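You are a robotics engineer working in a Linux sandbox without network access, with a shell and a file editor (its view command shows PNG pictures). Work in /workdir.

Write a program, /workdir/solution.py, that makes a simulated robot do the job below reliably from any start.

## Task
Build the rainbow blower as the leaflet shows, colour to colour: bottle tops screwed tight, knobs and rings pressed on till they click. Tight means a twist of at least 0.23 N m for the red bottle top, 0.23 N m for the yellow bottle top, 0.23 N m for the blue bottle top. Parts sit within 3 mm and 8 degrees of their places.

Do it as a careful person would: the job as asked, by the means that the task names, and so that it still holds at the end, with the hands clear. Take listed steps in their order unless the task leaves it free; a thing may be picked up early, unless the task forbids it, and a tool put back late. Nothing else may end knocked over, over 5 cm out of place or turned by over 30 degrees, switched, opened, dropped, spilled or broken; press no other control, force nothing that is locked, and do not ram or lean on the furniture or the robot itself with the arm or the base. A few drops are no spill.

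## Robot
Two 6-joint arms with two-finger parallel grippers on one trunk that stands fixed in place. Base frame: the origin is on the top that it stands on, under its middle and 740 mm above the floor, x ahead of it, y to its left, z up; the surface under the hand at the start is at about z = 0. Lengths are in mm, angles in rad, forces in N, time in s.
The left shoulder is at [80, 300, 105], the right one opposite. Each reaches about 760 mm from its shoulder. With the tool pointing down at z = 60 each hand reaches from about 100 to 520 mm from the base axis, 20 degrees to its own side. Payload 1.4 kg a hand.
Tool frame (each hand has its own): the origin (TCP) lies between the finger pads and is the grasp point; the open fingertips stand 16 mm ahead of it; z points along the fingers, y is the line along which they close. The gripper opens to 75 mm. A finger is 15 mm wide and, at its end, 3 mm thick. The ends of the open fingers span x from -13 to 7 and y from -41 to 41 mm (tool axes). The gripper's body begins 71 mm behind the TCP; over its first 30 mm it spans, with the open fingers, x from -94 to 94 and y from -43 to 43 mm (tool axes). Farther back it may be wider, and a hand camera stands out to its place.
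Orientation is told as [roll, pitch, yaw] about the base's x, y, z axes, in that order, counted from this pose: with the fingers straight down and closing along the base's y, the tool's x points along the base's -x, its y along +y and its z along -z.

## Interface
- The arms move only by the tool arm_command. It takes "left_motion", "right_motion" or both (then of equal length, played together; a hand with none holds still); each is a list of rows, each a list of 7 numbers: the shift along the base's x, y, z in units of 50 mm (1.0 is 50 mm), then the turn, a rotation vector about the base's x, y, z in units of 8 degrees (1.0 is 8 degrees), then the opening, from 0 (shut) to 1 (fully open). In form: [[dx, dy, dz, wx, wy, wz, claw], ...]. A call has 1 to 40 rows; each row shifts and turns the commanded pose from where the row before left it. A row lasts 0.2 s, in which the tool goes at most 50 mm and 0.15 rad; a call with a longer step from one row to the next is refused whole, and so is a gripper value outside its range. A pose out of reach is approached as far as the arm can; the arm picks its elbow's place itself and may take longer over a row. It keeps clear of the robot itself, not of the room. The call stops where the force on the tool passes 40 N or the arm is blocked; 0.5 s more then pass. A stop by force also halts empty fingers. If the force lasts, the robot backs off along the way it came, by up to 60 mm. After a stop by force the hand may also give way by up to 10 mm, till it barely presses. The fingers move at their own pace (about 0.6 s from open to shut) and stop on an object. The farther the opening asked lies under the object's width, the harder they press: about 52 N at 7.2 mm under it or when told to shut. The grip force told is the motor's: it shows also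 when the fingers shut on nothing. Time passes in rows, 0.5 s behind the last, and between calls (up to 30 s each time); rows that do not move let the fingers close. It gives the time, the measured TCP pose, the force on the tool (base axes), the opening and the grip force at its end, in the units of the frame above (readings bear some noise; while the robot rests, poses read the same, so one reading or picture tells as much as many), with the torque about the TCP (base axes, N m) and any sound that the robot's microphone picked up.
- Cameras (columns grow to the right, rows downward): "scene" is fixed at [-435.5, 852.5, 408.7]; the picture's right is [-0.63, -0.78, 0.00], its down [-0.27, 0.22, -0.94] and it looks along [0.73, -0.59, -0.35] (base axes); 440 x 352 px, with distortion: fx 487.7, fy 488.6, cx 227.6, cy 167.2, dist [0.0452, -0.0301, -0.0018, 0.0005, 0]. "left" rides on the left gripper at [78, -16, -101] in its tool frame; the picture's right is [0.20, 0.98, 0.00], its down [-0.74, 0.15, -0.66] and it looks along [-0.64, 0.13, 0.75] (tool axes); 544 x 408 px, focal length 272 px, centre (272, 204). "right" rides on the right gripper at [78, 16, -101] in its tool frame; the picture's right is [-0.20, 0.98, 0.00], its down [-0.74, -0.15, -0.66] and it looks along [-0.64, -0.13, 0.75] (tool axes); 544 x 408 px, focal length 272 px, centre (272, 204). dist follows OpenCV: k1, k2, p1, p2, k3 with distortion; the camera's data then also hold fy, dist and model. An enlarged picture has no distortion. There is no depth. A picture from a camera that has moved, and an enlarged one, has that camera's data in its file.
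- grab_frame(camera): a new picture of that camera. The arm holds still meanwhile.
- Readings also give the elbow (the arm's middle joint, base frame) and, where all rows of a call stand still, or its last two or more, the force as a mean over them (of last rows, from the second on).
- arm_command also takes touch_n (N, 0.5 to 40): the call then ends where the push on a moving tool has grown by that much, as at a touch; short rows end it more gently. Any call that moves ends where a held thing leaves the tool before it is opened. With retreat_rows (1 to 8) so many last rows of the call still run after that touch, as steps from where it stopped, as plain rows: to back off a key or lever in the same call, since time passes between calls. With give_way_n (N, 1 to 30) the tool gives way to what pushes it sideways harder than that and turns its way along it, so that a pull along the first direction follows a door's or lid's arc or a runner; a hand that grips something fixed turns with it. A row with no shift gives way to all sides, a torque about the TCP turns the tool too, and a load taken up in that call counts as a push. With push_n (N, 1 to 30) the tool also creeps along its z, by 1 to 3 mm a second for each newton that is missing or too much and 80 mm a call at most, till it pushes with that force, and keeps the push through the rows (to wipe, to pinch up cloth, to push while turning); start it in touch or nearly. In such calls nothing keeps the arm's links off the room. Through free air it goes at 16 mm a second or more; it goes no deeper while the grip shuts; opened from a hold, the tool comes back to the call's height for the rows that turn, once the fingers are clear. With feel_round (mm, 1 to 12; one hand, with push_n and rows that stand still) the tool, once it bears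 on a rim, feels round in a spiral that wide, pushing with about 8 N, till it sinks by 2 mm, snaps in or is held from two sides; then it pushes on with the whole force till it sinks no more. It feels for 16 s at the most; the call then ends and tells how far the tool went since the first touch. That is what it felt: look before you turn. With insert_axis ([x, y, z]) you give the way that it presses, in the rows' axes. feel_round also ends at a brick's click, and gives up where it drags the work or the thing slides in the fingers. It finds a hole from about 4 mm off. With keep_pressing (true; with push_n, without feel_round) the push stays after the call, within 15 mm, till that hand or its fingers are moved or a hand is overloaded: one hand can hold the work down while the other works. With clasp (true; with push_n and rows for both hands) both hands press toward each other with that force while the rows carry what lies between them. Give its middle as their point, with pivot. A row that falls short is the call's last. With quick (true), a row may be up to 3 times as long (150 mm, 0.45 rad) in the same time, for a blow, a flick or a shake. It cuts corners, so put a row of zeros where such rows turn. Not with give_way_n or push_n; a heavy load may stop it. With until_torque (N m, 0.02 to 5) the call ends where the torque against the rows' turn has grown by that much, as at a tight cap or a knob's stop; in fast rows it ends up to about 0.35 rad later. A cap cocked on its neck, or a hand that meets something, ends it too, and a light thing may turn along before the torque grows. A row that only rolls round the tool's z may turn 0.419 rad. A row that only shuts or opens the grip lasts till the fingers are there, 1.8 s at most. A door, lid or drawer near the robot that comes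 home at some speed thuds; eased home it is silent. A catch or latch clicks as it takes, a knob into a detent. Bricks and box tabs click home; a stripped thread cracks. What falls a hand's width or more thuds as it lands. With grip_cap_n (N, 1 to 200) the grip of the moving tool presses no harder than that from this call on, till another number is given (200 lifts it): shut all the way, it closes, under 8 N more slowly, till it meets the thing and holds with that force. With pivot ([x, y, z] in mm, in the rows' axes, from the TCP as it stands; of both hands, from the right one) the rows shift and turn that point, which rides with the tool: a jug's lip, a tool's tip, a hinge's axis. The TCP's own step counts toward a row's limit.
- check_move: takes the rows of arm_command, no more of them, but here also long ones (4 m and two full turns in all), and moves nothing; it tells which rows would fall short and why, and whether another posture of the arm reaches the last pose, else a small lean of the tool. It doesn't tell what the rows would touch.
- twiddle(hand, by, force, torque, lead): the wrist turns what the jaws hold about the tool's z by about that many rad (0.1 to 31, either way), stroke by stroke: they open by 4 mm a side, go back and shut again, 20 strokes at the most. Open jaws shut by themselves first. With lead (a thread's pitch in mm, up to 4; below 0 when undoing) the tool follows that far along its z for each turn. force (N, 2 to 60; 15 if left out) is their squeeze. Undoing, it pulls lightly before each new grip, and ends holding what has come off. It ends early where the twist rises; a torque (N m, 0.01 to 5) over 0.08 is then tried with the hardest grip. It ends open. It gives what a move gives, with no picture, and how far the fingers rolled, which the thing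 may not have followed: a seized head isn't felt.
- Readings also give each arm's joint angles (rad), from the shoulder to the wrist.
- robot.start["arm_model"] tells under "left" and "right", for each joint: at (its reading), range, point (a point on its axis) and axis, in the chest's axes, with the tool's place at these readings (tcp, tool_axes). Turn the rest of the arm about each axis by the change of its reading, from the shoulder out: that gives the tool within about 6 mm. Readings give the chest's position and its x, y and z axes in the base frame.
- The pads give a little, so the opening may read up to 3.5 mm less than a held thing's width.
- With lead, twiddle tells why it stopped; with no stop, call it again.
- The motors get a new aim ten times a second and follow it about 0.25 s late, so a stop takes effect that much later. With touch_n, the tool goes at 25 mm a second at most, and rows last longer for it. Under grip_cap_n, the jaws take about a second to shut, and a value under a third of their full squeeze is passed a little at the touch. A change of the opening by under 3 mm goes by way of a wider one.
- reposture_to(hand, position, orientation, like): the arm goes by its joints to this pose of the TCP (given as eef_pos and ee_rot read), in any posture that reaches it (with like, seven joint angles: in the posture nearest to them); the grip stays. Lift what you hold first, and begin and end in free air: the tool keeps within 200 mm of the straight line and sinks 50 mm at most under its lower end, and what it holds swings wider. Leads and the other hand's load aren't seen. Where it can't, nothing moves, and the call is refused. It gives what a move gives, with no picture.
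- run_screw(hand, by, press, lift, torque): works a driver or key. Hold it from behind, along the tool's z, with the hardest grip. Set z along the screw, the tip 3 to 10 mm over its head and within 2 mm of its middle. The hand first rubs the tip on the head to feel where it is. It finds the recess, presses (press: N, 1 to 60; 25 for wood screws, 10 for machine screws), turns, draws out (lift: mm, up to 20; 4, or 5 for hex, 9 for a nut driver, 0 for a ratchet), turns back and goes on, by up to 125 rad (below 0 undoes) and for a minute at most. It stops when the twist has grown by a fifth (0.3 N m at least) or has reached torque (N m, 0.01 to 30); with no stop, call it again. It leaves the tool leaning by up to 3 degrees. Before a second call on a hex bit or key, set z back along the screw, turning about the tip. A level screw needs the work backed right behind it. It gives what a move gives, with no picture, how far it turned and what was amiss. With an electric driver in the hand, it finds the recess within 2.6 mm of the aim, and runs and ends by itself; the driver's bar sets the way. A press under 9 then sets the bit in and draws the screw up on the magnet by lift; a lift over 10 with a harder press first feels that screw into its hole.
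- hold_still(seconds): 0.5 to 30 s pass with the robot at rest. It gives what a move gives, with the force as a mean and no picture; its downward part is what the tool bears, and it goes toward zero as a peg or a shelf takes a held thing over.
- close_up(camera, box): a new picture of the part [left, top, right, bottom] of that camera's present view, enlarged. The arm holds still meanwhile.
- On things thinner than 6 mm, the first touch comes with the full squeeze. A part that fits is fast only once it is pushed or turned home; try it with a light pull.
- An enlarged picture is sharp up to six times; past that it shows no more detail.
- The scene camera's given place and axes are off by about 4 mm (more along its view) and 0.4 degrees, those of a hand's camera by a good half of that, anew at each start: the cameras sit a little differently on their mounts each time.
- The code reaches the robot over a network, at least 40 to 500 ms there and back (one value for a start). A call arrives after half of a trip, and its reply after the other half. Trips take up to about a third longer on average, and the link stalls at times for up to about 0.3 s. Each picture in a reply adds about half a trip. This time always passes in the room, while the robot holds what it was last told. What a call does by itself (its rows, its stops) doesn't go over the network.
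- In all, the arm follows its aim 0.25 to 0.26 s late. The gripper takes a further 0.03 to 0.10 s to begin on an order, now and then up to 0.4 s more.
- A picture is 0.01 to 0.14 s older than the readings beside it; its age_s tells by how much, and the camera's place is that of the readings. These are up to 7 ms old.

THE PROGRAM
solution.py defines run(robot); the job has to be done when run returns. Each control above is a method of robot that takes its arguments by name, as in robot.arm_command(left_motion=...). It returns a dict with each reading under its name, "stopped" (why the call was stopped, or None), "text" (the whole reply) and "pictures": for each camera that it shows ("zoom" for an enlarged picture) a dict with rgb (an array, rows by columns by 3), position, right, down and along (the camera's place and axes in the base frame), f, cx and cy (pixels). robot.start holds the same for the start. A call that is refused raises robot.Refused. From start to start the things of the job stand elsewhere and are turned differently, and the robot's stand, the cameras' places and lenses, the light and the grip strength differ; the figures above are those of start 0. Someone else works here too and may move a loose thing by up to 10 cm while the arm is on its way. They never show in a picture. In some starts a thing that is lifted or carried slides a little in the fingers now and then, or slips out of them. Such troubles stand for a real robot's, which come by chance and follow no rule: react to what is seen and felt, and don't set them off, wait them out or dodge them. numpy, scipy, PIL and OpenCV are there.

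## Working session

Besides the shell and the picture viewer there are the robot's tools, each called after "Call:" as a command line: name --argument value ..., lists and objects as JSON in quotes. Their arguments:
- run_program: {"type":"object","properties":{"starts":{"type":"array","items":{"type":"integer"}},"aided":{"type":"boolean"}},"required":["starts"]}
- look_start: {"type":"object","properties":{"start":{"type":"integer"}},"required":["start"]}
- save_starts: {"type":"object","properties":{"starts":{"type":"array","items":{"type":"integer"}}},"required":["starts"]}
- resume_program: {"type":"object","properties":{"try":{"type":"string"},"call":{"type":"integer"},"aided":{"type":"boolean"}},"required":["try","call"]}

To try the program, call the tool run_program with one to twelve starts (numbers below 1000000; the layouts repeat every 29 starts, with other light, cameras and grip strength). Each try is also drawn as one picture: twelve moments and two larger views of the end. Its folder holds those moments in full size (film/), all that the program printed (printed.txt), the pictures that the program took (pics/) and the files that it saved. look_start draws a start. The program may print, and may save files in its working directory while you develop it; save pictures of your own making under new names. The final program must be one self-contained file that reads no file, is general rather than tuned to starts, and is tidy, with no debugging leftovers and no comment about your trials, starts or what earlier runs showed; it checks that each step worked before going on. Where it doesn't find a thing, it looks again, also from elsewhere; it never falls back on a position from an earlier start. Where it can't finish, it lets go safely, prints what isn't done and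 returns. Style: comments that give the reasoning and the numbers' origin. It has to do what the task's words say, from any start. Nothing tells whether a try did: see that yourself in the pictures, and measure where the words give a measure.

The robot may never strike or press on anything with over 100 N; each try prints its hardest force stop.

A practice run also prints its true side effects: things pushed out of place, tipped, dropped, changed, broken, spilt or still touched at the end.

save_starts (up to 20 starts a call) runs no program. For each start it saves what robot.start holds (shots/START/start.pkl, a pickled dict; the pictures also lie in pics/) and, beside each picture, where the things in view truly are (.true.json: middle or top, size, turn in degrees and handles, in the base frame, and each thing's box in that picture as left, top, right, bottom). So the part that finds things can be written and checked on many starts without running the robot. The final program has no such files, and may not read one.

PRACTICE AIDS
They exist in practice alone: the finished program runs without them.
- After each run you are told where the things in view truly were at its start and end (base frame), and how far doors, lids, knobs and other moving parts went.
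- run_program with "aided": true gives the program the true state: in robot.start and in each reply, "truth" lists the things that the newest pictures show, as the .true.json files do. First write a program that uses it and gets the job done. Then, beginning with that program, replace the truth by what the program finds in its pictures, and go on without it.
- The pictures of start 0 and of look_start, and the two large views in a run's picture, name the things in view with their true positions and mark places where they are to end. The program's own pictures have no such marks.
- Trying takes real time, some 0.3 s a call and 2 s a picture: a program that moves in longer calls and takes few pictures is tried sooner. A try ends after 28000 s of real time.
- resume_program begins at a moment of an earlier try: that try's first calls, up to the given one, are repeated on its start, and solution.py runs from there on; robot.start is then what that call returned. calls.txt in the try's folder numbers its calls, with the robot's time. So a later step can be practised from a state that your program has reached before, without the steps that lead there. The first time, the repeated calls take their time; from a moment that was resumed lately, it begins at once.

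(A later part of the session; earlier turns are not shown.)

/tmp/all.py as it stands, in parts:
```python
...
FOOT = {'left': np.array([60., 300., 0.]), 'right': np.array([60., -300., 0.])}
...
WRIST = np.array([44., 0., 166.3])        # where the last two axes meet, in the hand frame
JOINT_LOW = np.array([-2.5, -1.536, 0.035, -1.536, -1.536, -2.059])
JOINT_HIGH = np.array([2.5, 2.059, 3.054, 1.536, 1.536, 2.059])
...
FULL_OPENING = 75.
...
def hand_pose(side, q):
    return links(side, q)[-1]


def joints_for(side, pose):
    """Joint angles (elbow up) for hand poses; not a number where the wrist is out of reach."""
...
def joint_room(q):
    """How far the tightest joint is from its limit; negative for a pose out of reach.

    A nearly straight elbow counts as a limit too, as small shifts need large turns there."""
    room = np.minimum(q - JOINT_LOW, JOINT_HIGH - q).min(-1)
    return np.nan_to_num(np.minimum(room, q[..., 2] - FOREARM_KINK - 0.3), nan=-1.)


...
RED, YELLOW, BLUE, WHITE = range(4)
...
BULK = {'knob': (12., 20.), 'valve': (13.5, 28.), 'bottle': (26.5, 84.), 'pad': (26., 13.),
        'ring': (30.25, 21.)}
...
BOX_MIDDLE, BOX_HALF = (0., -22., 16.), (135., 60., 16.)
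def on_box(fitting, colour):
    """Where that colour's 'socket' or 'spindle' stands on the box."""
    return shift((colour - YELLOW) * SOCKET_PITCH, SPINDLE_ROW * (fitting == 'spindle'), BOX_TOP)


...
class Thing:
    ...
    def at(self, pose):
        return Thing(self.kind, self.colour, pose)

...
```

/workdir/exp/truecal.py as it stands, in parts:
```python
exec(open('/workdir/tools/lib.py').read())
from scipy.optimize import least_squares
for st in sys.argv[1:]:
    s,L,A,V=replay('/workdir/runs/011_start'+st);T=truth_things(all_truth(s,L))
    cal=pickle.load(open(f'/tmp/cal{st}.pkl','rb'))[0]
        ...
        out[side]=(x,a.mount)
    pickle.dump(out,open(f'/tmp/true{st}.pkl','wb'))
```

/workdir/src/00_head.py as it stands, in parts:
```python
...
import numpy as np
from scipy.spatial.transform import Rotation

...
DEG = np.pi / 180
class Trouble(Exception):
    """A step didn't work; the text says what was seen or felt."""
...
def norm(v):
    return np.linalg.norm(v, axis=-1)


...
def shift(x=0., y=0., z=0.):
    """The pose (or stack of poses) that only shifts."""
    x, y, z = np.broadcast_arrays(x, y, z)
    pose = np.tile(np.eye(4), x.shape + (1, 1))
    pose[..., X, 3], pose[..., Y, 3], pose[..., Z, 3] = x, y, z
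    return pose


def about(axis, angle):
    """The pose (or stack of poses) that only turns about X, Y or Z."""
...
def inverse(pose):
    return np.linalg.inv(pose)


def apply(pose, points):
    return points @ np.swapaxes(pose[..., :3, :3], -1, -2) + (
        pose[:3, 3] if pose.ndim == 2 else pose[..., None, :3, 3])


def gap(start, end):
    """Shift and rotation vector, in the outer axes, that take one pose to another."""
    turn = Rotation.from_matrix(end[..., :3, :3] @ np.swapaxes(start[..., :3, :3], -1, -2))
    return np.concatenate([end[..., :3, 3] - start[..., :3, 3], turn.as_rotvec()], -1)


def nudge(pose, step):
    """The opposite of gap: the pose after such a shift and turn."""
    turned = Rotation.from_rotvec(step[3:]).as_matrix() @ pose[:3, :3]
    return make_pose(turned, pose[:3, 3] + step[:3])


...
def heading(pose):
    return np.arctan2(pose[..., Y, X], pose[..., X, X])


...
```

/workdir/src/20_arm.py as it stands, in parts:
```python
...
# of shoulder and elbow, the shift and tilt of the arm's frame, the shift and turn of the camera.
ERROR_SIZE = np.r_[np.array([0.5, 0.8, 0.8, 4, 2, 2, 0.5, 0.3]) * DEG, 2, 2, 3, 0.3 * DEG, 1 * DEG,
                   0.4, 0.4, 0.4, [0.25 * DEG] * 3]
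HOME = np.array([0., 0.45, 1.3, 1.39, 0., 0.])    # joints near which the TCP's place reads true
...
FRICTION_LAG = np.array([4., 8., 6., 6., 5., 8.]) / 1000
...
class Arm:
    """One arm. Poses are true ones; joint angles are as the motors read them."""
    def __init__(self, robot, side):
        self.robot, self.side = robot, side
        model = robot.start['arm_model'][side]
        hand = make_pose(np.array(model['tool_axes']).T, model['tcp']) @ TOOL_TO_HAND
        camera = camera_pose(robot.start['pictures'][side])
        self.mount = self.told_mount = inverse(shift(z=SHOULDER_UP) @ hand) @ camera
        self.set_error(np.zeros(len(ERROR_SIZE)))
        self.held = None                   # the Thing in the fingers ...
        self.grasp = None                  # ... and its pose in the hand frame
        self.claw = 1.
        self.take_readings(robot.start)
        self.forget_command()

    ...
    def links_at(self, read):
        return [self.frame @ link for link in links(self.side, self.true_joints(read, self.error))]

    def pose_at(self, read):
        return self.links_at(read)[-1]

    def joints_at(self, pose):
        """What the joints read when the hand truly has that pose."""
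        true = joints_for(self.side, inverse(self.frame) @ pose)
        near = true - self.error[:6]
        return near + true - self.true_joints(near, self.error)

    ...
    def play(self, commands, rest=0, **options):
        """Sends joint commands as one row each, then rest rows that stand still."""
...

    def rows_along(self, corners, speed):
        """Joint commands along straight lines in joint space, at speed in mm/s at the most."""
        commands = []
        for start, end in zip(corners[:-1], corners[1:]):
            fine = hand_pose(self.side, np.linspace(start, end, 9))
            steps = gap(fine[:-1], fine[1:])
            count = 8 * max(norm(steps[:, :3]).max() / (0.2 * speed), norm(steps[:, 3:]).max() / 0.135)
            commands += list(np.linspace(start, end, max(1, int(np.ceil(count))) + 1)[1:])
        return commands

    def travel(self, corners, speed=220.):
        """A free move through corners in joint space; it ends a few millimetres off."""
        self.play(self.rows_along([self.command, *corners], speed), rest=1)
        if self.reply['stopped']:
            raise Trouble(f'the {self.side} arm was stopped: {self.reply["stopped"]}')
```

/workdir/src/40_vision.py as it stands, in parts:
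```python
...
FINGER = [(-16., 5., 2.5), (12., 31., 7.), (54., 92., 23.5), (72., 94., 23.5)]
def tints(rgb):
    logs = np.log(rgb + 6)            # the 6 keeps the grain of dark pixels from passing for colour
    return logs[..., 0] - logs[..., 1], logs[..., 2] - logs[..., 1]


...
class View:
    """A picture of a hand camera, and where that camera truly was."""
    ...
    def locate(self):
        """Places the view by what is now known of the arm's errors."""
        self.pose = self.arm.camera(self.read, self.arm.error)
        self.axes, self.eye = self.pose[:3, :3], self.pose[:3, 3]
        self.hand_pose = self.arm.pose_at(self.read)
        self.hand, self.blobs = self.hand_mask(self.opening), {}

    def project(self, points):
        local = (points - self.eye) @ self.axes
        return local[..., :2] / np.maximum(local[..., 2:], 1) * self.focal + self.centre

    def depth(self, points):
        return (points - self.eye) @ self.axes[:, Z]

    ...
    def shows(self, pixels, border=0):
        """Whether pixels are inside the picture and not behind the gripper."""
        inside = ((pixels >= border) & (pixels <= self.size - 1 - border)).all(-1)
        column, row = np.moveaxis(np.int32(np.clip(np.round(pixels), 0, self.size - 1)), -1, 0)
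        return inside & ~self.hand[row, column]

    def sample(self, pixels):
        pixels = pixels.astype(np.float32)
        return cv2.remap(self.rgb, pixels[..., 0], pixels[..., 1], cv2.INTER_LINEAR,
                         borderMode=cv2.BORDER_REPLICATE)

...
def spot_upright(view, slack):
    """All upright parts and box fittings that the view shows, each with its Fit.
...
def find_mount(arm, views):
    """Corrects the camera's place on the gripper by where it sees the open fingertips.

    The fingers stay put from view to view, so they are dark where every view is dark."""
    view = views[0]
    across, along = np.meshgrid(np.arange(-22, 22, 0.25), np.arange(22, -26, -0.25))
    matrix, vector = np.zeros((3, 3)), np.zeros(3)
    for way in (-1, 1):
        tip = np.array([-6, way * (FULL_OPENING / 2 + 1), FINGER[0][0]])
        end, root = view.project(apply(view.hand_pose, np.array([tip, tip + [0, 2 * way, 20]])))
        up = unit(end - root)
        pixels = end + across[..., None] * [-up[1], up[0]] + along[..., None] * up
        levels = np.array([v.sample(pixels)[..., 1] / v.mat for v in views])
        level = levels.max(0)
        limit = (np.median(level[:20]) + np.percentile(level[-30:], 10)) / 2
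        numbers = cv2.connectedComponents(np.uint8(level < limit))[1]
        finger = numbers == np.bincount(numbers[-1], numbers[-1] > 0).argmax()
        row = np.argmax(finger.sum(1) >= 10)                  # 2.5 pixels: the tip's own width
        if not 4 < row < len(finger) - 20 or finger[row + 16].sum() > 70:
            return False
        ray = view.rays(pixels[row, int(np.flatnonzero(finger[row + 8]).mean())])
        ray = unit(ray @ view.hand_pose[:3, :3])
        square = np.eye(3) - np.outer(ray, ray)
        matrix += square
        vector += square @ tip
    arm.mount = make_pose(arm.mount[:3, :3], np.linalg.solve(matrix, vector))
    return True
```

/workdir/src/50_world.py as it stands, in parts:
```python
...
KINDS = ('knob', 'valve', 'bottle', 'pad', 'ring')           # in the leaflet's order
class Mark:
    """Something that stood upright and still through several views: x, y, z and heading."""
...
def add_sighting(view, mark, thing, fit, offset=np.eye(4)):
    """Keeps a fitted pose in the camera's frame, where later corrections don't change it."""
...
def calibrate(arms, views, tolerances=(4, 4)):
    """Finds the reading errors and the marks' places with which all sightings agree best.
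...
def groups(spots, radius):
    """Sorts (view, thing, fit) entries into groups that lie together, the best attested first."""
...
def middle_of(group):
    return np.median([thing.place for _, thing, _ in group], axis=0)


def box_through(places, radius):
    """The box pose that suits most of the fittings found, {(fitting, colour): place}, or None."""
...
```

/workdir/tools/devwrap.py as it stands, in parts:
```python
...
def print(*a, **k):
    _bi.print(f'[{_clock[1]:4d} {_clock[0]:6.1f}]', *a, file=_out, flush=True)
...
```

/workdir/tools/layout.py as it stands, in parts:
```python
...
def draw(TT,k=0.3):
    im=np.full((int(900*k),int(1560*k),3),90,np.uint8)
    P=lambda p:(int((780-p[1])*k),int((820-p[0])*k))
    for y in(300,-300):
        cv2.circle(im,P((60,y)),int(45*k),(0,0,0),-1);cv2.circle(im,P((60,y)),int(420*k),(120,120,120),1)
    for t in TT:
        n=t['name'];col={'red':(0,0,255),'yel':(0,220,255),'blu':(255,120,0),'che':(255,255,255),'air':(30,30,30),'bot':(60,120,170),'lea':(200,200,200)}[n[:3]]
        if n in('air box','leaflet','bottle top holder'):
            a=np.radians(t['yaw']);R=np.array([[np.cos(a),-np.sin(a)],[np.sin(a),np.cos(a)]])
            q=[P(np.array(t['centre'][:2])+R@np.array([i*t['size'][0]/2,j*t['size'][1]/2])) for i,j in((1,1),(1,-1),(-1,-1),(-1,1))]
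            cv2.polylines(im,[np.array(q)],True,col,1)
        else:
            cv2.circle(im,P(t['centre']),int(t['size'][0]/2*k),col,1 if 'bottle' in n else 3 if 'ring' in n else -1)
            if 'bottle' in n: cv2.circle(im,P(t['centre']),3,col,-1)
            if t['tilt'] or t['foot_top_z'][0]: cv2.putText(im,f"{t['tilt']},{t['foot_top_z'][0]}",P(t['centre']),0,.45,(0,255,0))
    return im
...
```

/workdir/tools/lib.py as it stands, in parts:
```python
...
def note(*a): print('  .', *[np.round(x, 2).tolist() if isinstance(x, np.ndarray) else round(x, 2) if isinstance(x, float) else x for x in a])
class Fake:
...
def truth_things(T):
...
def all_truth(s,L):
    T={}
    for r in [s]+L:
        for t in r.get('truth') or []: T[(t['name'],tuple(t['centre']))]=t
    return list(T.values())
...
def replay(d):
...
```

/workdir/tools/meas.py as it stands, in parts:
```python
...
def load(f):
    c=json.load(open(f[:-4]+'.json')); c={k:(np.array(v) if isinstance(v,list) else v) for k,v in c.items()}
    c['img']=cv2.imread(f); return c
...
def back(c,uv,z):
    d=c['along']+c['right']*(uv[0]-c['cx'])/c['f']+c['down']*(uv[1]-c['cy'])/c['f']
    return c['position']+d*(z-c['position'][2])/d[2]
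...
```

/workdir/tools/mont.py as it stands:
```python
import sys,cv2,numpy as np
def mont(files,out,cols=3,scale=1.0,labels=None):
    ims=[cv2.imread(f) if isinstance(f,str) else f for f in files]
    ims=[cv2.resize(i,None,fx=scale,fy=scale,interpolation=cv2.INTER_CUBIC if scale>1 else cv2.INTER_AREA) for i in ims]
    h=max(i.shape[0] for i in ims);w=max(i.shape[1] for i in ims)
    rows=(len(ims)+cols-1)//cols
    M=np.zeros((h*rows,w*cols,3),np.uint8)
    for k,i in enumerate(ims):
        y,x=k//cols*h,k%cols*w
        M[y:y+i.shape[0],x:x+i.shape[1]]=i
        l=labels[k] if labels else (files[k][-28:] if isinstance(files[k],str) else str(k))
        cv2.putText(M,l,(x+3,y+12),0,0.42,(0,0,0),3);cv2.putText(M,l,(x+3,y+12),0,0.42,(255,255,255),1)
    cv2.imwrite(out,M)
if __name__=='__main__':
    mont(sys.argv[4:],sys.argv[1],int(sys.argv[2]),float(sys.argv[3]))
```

```bash
cd /workdir; python3 - <<'E'
p='src/40_vision.py';s=open(p).read()
s=s.replace("tip = np.array([-6, way * (FULL_OPENING / 2 + 1), FINGER[0][0]])","tip = np.array([-4.7, way * (FULL_OPENING / 2 + 1), -15.7])      # its rounded corner")
open(p,'w').write(s)
p='src/20_arm.py';s=open(p).read()
s=s.replace("""2, 2, 3, 0.3 * DEG, 1 * DEG,
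                   0.4, 0.4, 0.4,""","""1.5, 1.5, 2.5, 0.3 * DEG, 1 * DEG,
                   0.6, 0.6, 0.6,""")
a=s.index("    def travel(")
s=s[:a]+'''    def travel(self, corners, speed=220.):
        """A free move through corners in joint space; it ends a few millimetres off."""
        commands = []
        for start, end in zip([self.command, *corners], corners):
            commands += self.rows_between(start, end, speed) + [end]    # a pause keeps the corner
        self.play(commands)
        if self.reply['stopped']:
            raise Trouble(f'the {self.side} arm was stopped: {self.reply["stopped"]}')

    def glide(self, pose, speed=60., rest=1, **options):
        """A straight move, with each joint's command led by the lag that its friction causes."""
        start, step = self.pose, gap(self.pose, pose)
        count = int(max(norm(step[:3]) / (0.2 * speed), norm(step[3:]) / 0.1)) + 1
        path = self.joints_at(np.array([nudge(start, step * k / count) for k in range(1, count + 1)]))
        if not np.isfinite(path).all():
            raise Trouble(f'the {self.side} arm would have to go beyond its reach')
        ways = np.sign(path[-1] - self.read) * (abs(path[-1] - self.read) > 0.0006)
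        lead = self.command - self.read + abs(ways) * (ways * FRICTION_LAG - self.strain)
        return self.play(np.clip(path + lead, JOINT_LOW, JOINT_HIGH), rest, **options)

    def settle(self, pose, point, within, speed=60., tries=4):
        """Glides to a pose, and again till a point of the hand is within that many mm of its aim."""
        for _ in range(tries):
            self.glide(pose, speed)
            miss = (pose - self.pose)[:3] @ np.r_[point, 1]
            note('settle', miss, (self.joints_at(pose) - self.read) * 1000, (self.command - self.read) * 1000)
            if self.reply['stopped'] or norm(miss) < within:
                break
        return miss

    def set_fingers(self, width, **options):
        self.claw = float(np.clip(width / FULL_OPENING, 0, 1))
        return self.play([], rest=2, **options)


'''
a=s.index("    def rows_along(");b=s.index("    def travel(")
s=s[:a]+'''    def rows_between(self, start, end, speed):
        """Joint commands along a straight line in joint space, at speed in mm/s at the most."""
        fine = hand_pose(self.side, np.linspace(start, end, 9))
        steps = gap(fine[:-1], fine[1:])
        count = 8 * max(norm(steps[:, :3]).max() / (0.2 * speed), norm(steps[:, 3:]).max() / 0.135)
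        return list(np.linspace(start, end, int(count) + 2)[1:])

'''+s[b:]
s=s.replace("""        self.claw = 1.
""","""        self.claw = 1.                     # the opening asked for, as arm_command takes it
""")
open(p,'w').write(s)
E
cat >> src/50_world.py <<'E'
class Solid:
    """A block (three half sizes) or an upright drum (radius and half height) to keep clear of."""

    def __init__(self, pose, half):
        self.pose, self.half = pose, np.array(half, float)

    def distance(self, points):
        local = abs((points - self.pose[:3, 3]) @ self.pose[:3, :3])
        if len(self.half) == 2:
            local = np.stack([np.hypot(local[..., X], local[..., Y]), local[..., Z]], -1)
        beyond = local - self.half
        return norm(np.maximum(beyond, 0)) + np.minimum(beyond.max(-1), 0)


def solids_of(thing):
    if thing.kind == 'box':
        nipple = Solid(thing.pose @ shift(BOX_HALF[X] + 10, BOX_MIDDLE[Y], 16), (10, 5, 5))
        return [Solid(thing.pose @ shift(*BOX_MIDDLE), BOX_HALF), nipple] + [
            Solid(thing.pose @ on_box(fitting, colour) @ shift(z=7), (radius, 7))
            for fitting, radius in (('socket', 18.3), ('spindle', 4)) for colour in (RED, YELLOW, BLUE)]
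    radius, height = BULK[thing.kind]
    if thing.kind == 'bottle':             # neck, shoulder and body
        return [Solid(thing.pose @ shift(z=z), half)
                for z, half in ((12, (14.5, 12)), (34, (21, 10)), (62, (radius, 22)))]
    return [Solid(thing.pose @ shift(z=height / 2), (radius, height / 2))]


class World:
    """Both arms and everything on the table."""

    def __init__(self, robot):
        self.robot = robot
        self.arms = [Arm(robot, side) for side in FOOT]
        self.views = []                    # the whole pictures that serve the calibration
        self.box, self.parts, self.furniture = None, [], []

    @property
    def things(self):
        return [self.box, *self.parts] if self.box else []

    def look(self, arm):
        return View(arm, self.robot.grab_frame(camera=arm.side)['pictures'][arm.side])

    def enlarge(self, view, point, across):
        """A close-up, that many mm across, around a point that the view shows."""
        size = view.size * np.clip(across * view.focal / view.depth(point) / view.size[1], 1 / 5, 0.9)
        corner = np.clip(view.project(point) - size / 2, 0, view.size - size)
        box = [int(v) for v in (*corner, *(corner + size))]
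        return View(view.arm, self.robot.close_up(camera=view.arm.side, box=box)['pictures']['zoom'], view)

    def recalibrate(self, tolerances=(3,)):
        calibrate(self.arms, self.views, tolerances)

    def map_parts(self, rounds):
        """Finds box and upright parts in the views, and calibrates the arms by them.

        Each round names how far heights and places may still be wrong."""
        for slack, radius in rounds:
            spots = {}
            for view in self.views:
                view.sightings = []
                for thing, fit in spot_upright(view, slack):
                    spots.setdefault((thing.kind, thing.colour), []).append((view, thing, fit))
            found = {key: groups(entries, radius) for key, entries in spots.items()}
            pose = box_through({key: middle_of(found[key][0]) for key in found if key[0] not in KINDS},
                               radius / 2)
            if pose is None:
                raise Trouble('the air box was not seen')
            self.box, self.parts = Thing('box', None, pose), []
            self.box.mark = Mark(self.box)
            for key, candidates in found.items():
                for group in candidates[:3 if key[0] == 'valve' else 1]:
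                    if key[0] in KINDS:
                        part = Thing(*key, shift(*middle_of(group)))
                        part.mark = Mark(part)
                        self.parts.append(part)
                    for view, thing, fit in group:
                        if key[0] in KINDS:
                            add_sighting(view, part.mark, thing, fit)
                        else:
                            thing.pose = thing.pose @ about(Z, heading(pose) - heading(thing.pose))
                            add_sighting(view, self.box.mark, thing, fit, on_box(*key))
            self.recalibrate(np.geomspace(radius * 0.7, 3, 4))
            for view in self.views:
                view.locate()
            for thing in self.things:
                thing.pose = thing.mark.pose

    def map_furniture(self):
        """Finds the table's sides, the leaflet and the wooden holder in a plan of the views."""
        cell = 4.
        plan = np.moveaxis(np.mgrid[-80:840:cell, -1000:1000:cell], 0, -1)

        def share(test, height):
            points = np.dstack([plan, np.full(plan.shape[:2], height)])
            seen, passed = np.zeros((2,) + plan.shape[:2])
            for view in self.views:
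                pixels = view.project(points)
                shown = view.shows(pixels) & (view.depth(points) > 50) & (norm(points - view.eye) < 750)
                rgb = view.sample(pixels)
                seen += shown
                passed += shown & test(*tints(rgb), rgb[..., 0] / view.mat)
            return passed / np.maximum(seen, 1)

        def tidy(mask, width):
            return cv2.morphologyEx(np.uint8(mask), cv2.MORPH_OPEN, np.ones((width, width), np.uint8))

        self.mat = tidy(share(lambda a, b, _: (a < -0.13) & (a > -0.35) & (abs(b) < 0.12), 0.) > 0.24, 3)
        self.mat_plan = plan
        sides = plan[0, self.mat.sum(0) * cell > 150, Y]
        self.sides = sides.min(), sides.max()
        self.furniture = [Solid(shift(400, y, 0), (900, 100, 900)) for y in (sides.min() - 100, sides.max() + 100)]
        # The leaflet's foot is where the mat gives way to paper; above it the sheet leans back.
        paper = share(lambda a, b, bright: (a > -0.1) & (a < 0.2) & (abs(b) < 0.3) & (bright > 0.9), 0.) > 0.5
        hidden = tidy(cv2.morphologyEx(np.uint8(paper), cv2.MORPH_CLOSE, np.ones((9, 9), np.uint8))
                      & (self.mat == 0) & (plan[..., X] > 450), 7)
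        foot = np.array([plan[row, column] for column, row in enumerate(hidden.argmax(0))
                         if 0 < plan[row, column, X] < 700 and sides.min() + 50 < plan[row, column, Y] < sides.max() - 50])
        if len(foot) > 25:
            lines = [(slope, np.median(foot[:, X] - slope * foot[:, Y])) for slope in np.arange(-0.3, 0.3, 0.01)]
            on_line = [abs(foot[:, X] - slope * foot[:, Y] - x) < 6 for slope, x in lines]
            best = max(range(len(lines)), key=lambda i: on_line[i].sum())
            (slope, x), ends = lines[best], np.percentile(foot[on_line[best], Y], [2, 98])
            self.furniture.append(Solid(shift(x + slope * ends.mean(), ends.mean()) @ about(Z, -np.arctan(slope))
                                        @ about(Y, 15 * DEG) @ shift(60, 0, 130), (62, np.ptp(ends) / 2 + 20, 155)))
        wood = share(lambda a, b, _: (a > 0.15) & (a < 0.7) & (b < -0.25) & (b > -1) & (b > -2.6 * a), 21.) > 0.55
        wood = tidy(cv2.morphologyEx(np.uint8(wood), cv2.MORPH_CLOSE, np.ones((7, 7), np.uint8)), 5)
        count, numbers = cv2.connectedComponents(wood)
        for number in range(1, count):
            (x, y), size, turn = cv2.minAreaRect(np.float32(plan[numbers == number]))
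            if 120 < max(size) < 320 and min(size) < 100 and x > 0 and sides.min() < y < sides.max():
                self.furniture.append(Solid(shift(x, y, 10.5) @ about(Z, turn * DEG),
                                            (size[0] / 2 + 2, size[1] / 2 + 2, 10.5)))

    def solids(self, without=()):
        pole = Solid(shift(z=300), (50, 300))
        return [pole, *self.furniture] + [solid for thing in self.things if thing not in without
                                          for solid in solids_of(thing)]


E
cat > src/60_plan.py <<'E'
# ---------------------------------------------------------------------------------------------
# Planning
# ---------------------------------------------------------------------------------------------

# The arm as balls (x, y, z, radius) in the frames of its links; a finger's y counts from its pad.
FINGER_BALLS = np.array([(x, radius - 0.5, z, radius) for z, radius, along in (
    (-14, 2, (-5, -1, 3)), (-6, 2.8, (-4, 4, 11)), (4, 3.5, (-4, 8, 20)), (15, 5, (-2, 14, 30)),
    (30, 7.5, (0, 22, 44)), (44, 10, (3, 33, 62)), (60, 12.5, (5, 30, 56, 82))) for x in along], float)
HAND_BALLS = np.array([(x, y, 74, 18) for x in (12, 45, 78) for y in (-28, 0, 28)]
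                      + [(44, 0, z, 32) for z in (105, 140, 175)] + [(-15, 0, 112, 14)], float)
LINK_BALLS = (np.array([(0, 0, z, 42) for z in (50, 105, 160, 215, 264)], float),
              np.array([(0, 0, z, 40) for z in (50, 105, 160, 210, 252)], float),
              np.array([(25, 0, -30, 36), (60, 0, -62, 40)], float))
TRANSIT_ROOM = 22.       # a moving arm sways and cuts corners by a centimetre or so


def upright(side, swing, reach, height, lean, roll):
    """Joints for a wrist at that swing, reach and height, with the fingers leaning outward."""
    return joints_for(side, shift(*FOOT[side]) @ about(Z, swing) @ shift(reach, 0, height)
                      @ about(Y, -np.asarray(lean)) @ about(Z, roll) @ shift(*-WRIST))


def balls(arm, joints, opening, load=None):
    """Centres and radii of the balls that make up the arm: fingers first, upper arm last."""
    upper, fore, pitch, _, hand = arm.links_at(joints)
    finger = FINGER_BALLS + [0, opening / 2, 0, 0]
    side = np.sign(arm.mount[Y, 3])
    riders = [finger, finger * [1, -1, 1, 1], HAND_BALLS, [(-84, 17 * side, 108, 22), (-48, 9 * side, 110, 14)]]
    if load is not None:
        riders.append(load)
    groups_ = ((hand, np.vstack(riders)), (pitch, LINK_BALLS[2]), (fore, LINK_BALLS[1]), (upper, LINK_BALLS[0]))
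    return (np.concatenate([apply(link, group[:, :3]) for link, group in groups_], -2),
            np.concatenate([group[:, 3] for _, group in groups_]))


def load_balls(arm):
    """The held part as balls in the hand frame."""
    if arm.held is None:
        return None
    radius, height = BULK[arm.held.kind]
    if 2 * radius < 1.5 * height:
        size, centres = radius, [(0, 0, z) for z in np.linspace(radius * 0.6, height - radius * 0.6, 3)]
    else:
        size = height / 2 + 2
        centres = [(np.cos(a) * (radius - size + 2), np.sin(a) * (radius - size + 2), height / 2)
                   for a in np.arange(8) * np.pi / 4]
    return np.c_[apply(arm.grasp, np.array(centres)), np.full(len(centres), size)]


class Planner:
    def __init__(self, world):
        self.world = world
        self.random = np.random.default_rng(0)

    def room(self, arm, joints, opening, without=(), loaded=False, table=0.):
        """The arm's least distance from everything, for each row of joint angles.

        table: how many mm more than they are the fingers count as being above what's under them."""
        centres, radii = balls(arm, joints, opening, load_balls(arm) if loaded else None)
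        fingers = np.arange(len(radii)) < 2 * len(FINGER_BALLS)
        raised = centres + np.outer(fingers, [0, 0, table])
        room = raised[..., Z].copy()
        low, high = centres.min((0, 1)) - 90, centres.max((0, 1)) + 90
        for solid in self.world.solids((*without, arm.held)):
            middle = solid.pose[:3, 3]
            if norm(np.clip(middle, low, high) - middle) < norm(solid.half):
                room = np.minimum(room, solid.distance(raised))
        # The hand against its own arm, then the whole arm against the other one.
        own = len(radii) - sum(map(len, LINK_BALLS))
        for side, part in ((arm.side, slice(own)), (self.other(arm).side, slice(None))):
            stand = Solid(shift(*FOOT[side][:2], 75), (52, 75))
            room[:, part] = np.minimum(room[:, part], stand.distance(centres[:, part]))
        upper = norm(centres[:, :own, None] - centres[:, None, -5:]) - radii[-5:]
        room[:, :own] = np.minimum(room[:, :own], upper.min(-1))
        other = self.other(arm)
        theirs, their_radii = balls(other, other.read, other.opening)
        theirs, their_radii = theirs[their_radii > 12], their_radii[their_radii > 12] + 10
        for centre, radius in zip(theirs, their_radii):
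            if ((centre > low) & (centre < high)).all():
                room = np.minimum(room, norm(centres - centre) - radius)
        return (room - radii).min(-1)

    def other(self, arm):
        return next(other for other in self.world.arms if other is not arm)

    def route(self, arm, goal):
        """Corners in joint space from where the arm is to the goal, clear of everything.

        The shortest way through lifted ends and random upright poses is checked leg by leg; a
        leg that is too tight is made dearer, till the shortest way needs no more checks."""
        opening = max(arm.opening, arm.claw * FULL_OPENING)
        ends = np.array([arm.read, goal])
        end_poses = arm.pose_at(ends)
        end_room = self.room(arm, ends, opening, loaded=True)
        lifted = arm.joints_at(shift(z=np.array([25, 50, 80, 110, 150]))[:, None] @ end_poses).reshape(-1, 6)
        low = [ends[:, 0].min() - 0.3, 200, 270, 0, max(ends[:, 5].min() - 0.6, -1.9)]
        high = [ends[:, 0].max() + 0.3, 470, 440, 0.6, min(ends[:, 5].max() + 0.6, 1.9)]
        stops = np.vstack([lifted, upright(arm.side, *self.random.uniform(low, high, (150, 5)).T)])
        stops = np.vstack([ends, stops[joint_room(stops) > 0.03]])
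        stops = stops[np.r_[True, True, self.room(arm, stops[2:], opening, loaded=True) > min(8, *end_room)]]
        cost = norm((stops[:, None] - stops) * [400, 350, 300, 220, 200, 130]) + 50
        checked = np.eye(len(stops), dtype=bool)
        for _ in range(300):
            before = dijkstra(cost, indices=1, return_predecessors=True)[1]
            path = [0]
            while path[-1] != 1:
                path.append(before[path[-1]])
            legs = [(a, b) for a, b in zip(path, path[1:]) if not checked[a, b]]
            if not legs:
                if sum(cost[a, b] for a, b in zip(path, path[1:])) < 1e5:
                    return list(stops[path[1:]])
                break
            for a, b in legs:
                way = np.linspace(stops[a], stops[b], int(cost[a, b] / 12) + 2)
                away = norm(arm.pose_at(way)[:, None, :3, 3] - end_poses[:, :3, 3])
                wanted = np.minimum(TRANSIT_ROOM, (end_room - 1 + 0.25 * away).min(-1))
                room = self.room(arm, way, opening, loaded=True)
                short = max(0, (wanted - room).max())
                cost[a, b] = cost[b, a] = cost[a, b] + 5 * short ** 2 + 1e5 * (room < np.minimum(wanted, 6)).any()
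                checked[a, b] = checked[b, a] = True
        raise Trouble(f'the {arm.side} arm has no free way')

    def stances(self, arm, pose, grasp, opening, without, lifts):
        """Rates the ways to have a part at a pose, all round its axis: (hand poses, costs).

        grasp: the part's pose in the hand frame. lifts: heights above the pose to be clear at."""
        turns = np.arange(-180, 180, 7.5) * DEG
        hands = pose @ about(Z, turns) @ inverse(grasp)
        joints = arm.joints_at(shift(z=np.array(lifts))[:, None] @ hands)
        slack = joint_room(joints).min(0)
        cost = np.full(len(turns), np.inf)
        fit = slack > 0.04
        if fit.any():
            room = self.room(arm, joints[:, fit].reshape(-1, 6), opening, without, table=8.)
            room = room.reshape(len(lifts), -1).min(0)
            cost[fit] = (np.where(room > 1, 12 / np.clip(room, 1, 14), np.inf) + 0.15 / np.minimum(slack[fit], 0.25)
                         + 0.6 * joints[0, fit, 5] ** 2 + 0.5 * joints[0, fit, 0] ** 2)
        return hands, cost


E
sed -i 's/^from scipy.spatial.transform import Rotation/from scipy.sparse.csgraph import dijkstra\nfrom scipy.spatial.transform import Rotation/' src/00_head.py
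cat > exp/surv.py <<'E'
exec(open('/workdir/tools/lib.py').read())
import time
ims=[]
for st in sys.argv[2:]:
    s,L,A,V=replay('/workdir/runs/011_start'+st);t=time.time()
    for k,(e,m) in pickle.load(open(f'/tmp/true{st}.pkl','rb')).items(): A[k].mount=m.copy();A[k].mount[:3,3]+=e[13:16]
    for v in V: v.locate()
    W=World(Fake(s));W.arms=list(A.values());W.views=V
    W.map_parts(((40,60),(12,20),(6,12)));t1=time.time()-t;W.map_furniture()
    TT=all_truth(s,L);T=truth_things(TT)
    print('start',st,round(t1,1),round(time.time()-t,1),W.sides)
    for a in A.values(): print(a.side,np.r_[a.error[:8]/DEG,a.error[8:11],a.error[11:13]/DEG,a.error[13:16],a.error[16:]/DEG].round(1))
    o=[]
    for t in T:
        c=[p for p in W.things if (p.kind,p.colour)==(t.kind,t.colour)]
        if not c: o.append(f'{t} MISSING');continue
        p=min(c,key=lambda p:norm(p.place-t.place));o.append(f"{t.kind[:3]}{t.colour}:{sum(x[0] is p.mark for v in V for x in v.sightings)} "+','.join(map(str,np.round(p.place-t.place).astype(int)[:2])))
    print('; '.join(o))
    for f in W.furniture[2:]: print('   F',f.pose[:3,3].round(),round(heading(f.pose)/DEG),f.half.round())
    for t in TT:
        if t['name'] in('leaflet','bottle top holder'): print('   T',t['centre'],t['yaw'],t['size'])
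    im=np.dstack([W.mat*90]*3);P=np.dstack([W.mat_plan,np.full(W.mat.shape,3.)])
    for so in W.solids(): im[so.distance(P)<0,2]=255
    ims.append(np.ascontiguousarray(im[::-1,::-1]))
mont(ims,sys.argv[1],3,1)
E
python3 exp/surv.py view/a.png 0 2 4 7 8 & python3 exp/surv.py view/b.png 10 12 15 21 3 > /tmp/o2; wait; cat /tmp/o2; python3 tools/mont.py view/a.png 1 1 view/a.png view/b.png
```

```text
start 0 16.0 16.5 (np.float64(-452.0), np.float64(944.0))
left [-0.4  0.3  0.   2.7  2.3  0.1  0.3 -0.  -0.7  0.2 -4.3 -0.2 -0.7 -0.4  0.2 -0.3 -0.  -0.   0. ]
right [-0.4  1.2 -0.2 -1.8  2.3  1.7  0.4 -0.   0.7 -0.2 -0.9 -0.2 -1.1 -0.1 -0.4  0.   0.1 -0.  -0. ]
boxNone:30 0,-1; val3:4 -2,-1; pad0:6 0,-1; val3:1 -4,-2; pad1:9 1,0; val3:3 -2,0; pad2:5 0,2; kno0:3 1,-1; bot0:1 -1,-2; rin0:3 -2,-1; kno1:10 1,-1; bot1:1 1,-2; rin1:2 -4,-1; kno2:4 -1,-2; bot2:8 0,0; rin2:4 -3,1
   F [698. 187. 110.] 3 [ 62. 222. 155.]
   F [438. 248.  10.] 90 [126.  36.  10.]
start 10 18.2 18.8 (np.float64(-804.0), np.float64(600.0))
left [ 0.1  1.2  0.3 -1.9 -0.4 -1.5  0.3  0.  -0.3  1.2  0.9  0.1 -1.  -0.2 -0.3  0.   0.1 -0.  -0.1]
right [-0.4  0.7 -0.8  7.6  1.5 -0.9  0.4 -0.   0.3 -1.2 -6.4  0.6 -1.1 -0.7 -0.2 -0.1 -0.1  0.2 -0. ]
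boxNone:31 -1,0; val3:6 0,0; pad0:5 0,-2; val3:4 -2,0; pad1:4 -1,-1; val3:7 0,2; pad2:6 0,-1; kno0:7 0,0; bot0:3 0,0; rin0:3 0,2; kno1:8 0,-1; yellow bottle top MISSING; rin1:8 0,0; kno2:4 -1,-1; bot2:7 1,0; rin2:6 0,0
   F [696. -91. 110.] 2 [ 62. 222. 155.]
   F [ 434. -110.   10.] 1 [ 38. 125.  10.]
   T [442.0, -109.0, 11.0] -88.0 [250.0, 60.0, 21.0]
start 12 15.9 16.5 (np.float64(-752.0), np.float64(648.0))
left [ 0.2  1.2 -0.5  3.  -0.7 -1.   0.2 -0.   0.4  0.3  0.8 -0.1 -1.3 -0.1  0.1  0.2  0.  -0.  -0. ]
right [ 0.2  0.3 -2.1  7.9 -1.6  1.2  0.1 -0.1 -0.4 -0.3 -0.3 -0.1 -0.3 -0.4 -0.1  0.8 -0.3 -0.1  0. ]
boxNone:36 -1,-2; val3:4 -1,0; val3:8 0,-2; pad1:6 0,-3; val3:6 -1,-1; pad2:5 -1,-2; kno0:7 -1,-1; bot0:1 1,-2; rin0:4 1,0; kno1:6 -1,-2; bot1:2 0,-3; rin1:8 0,-1; kno2:10 0,-2; bot2:4 0,-2; rin2:6 0,-1; pad0:4 -1,-2
   F [700. -11. 110.] 1 [ 62. 224. 155.]
   F [438. -52.  10.] 90 [126.  36.  10.]
   T [445.0, -50.0, 11.0] -90.0 [250.0, 60.0, 21.0]
   T [699.0, -11.0, 133.0] -90.0 [420.0, 193.0, 265.0]
start 15 16.1 16.6 (np.float64(-600.0), np.float64(800.0))
left [-0.5  0.4 -0.3 -2.6  2.7 -1.3  0.4 -0.  -0.2  0.3  0.1 -0.1 -0.8  0.  -0.2  0.  -0.1  0.1 -0.1]
right [ 0.3  0.7 -0.3  0.4 -0.4  3.7  0.5 -0.   0.2 -0.3 -0.1 -0.2 -1.1  0.2 -0.2  0.1 -0.  -0.1  0. ]
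boxNone:25 0,-1; val3:5 -1,0; pad0:7 1,-2; val3:4 -1,0; pad1:10 0,-1; val3:4 -1,-1; pad2:4 -1,-2; red bottle top MISSING; rin0:4 -1,0; kno1:5 0,-1; bot1:1 -1,-2; rin1:2 -3,0; kno2:6 0,-1; bot2:2 -1,0; rin2:6 -1,0; kno0:5 0,-2
   F [624.  69. 110.] -3 [ 62. 222. 155.]
   F [406. 129.  10.] 10 [ 38. 126.  10.]
   T [414.0, 131.0, 11.0] -80.0 [250.0, 60.0, 21.0]
start 21 15.1 15.6 (np.float64(-652.0), np.float64(752.0))
left [-0.5  0.9 -1.   3.5  1.3  0.7  0.3 -0.   0.1  1.6  0.8  0.1 -0.9 -0.4  0.1  0.3  0.   0.1 -0. ]
right [ 0.6  1.  -0.8  4.5 -2.6 -0.8  0.2 -0.1 -0.1 -1.6  0.7 -0.1 -1.2 -0.5  0.1  0.3 -0.1  0.1  0. ]
boxNone:24 -1,1; val3:7 -1,1; pad0:9 1,0; val3:5 1,2; pad1:6 0,-1; val3:3 0,1; pad2:5 0,0; kno0:7 0,0; bot0:1 -70,194; rin0:4 1,2; kno1:9 1,1; yellow bottle top MISSING; rin1:6 0,1; kno2:3 0,0; bot2:7 1,0; rin2:4 -1,1
   F [695.  76. 110.] 4 [ 62. 222. 155.]
   F [392.  66.  10.] 4 [ 36. 126.  10.]
start 3 16.5 17.0 (np.float64(-856.0), np.float64(548.0))
left [-0.3  0.7 -0.4 -1.2  1.5  2.   0.3 -0.  -0.1  0.7  0.9  0.1 -0.4 -0.1 -0.3  0.1 -0.1 -0.  -0. ]
right [ 0.2  0.3 -1.2  4.1 -0.5  0.9  0.1 -0.1  0.1 -0.7  0.5 -0.2 -0.6 -0.5 -0.1  0.4 -0.1 -0.   0. ]
boxNone:43 0,-1; val3:9 0,0; pad0:5 0,-2; val3:6 -1,-1; pad1:6 0,-2; val3:7 -1,0; pad2:4 0,-3; red bottle top MISSING; rin0:8 0,0; kno1:3 2,-3; yellow bottle top MISSING; rin1:4 0,-1; kno2:4 1,-3; bot2:6 2,0; rin2:5 0,0; kno0:2 0,-3
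   F [ 678. -198.  110.] -4 [ 62. 220. 155.]
   F [ 438. -150.   10.] 90 [124.  36.  10.]
   T [445.0, -150.0, 11.0] -90.0 [250.0, 60.0, 21.0]
   T [676.0, -196.0, 133.0] -95.0 [420.0, 193.0, 265.0]Traceback (most recent call last):
  File "/workdir/exp/surv.py", line 6, in <module>
    for k,(e,m) in pickle.load(open(f'/tmp/true{st}.pkl','rb')).items(): A[k].mount=m.copy();A[k].mount[:3,3]+=e[13:16]
                               ~~~~^^^^^^^^^^^^^^^^^^^^^^^^^^^
FileNotFoundError: [Errno 2] No such file or directory: '/tmp/true2.pkl'
```

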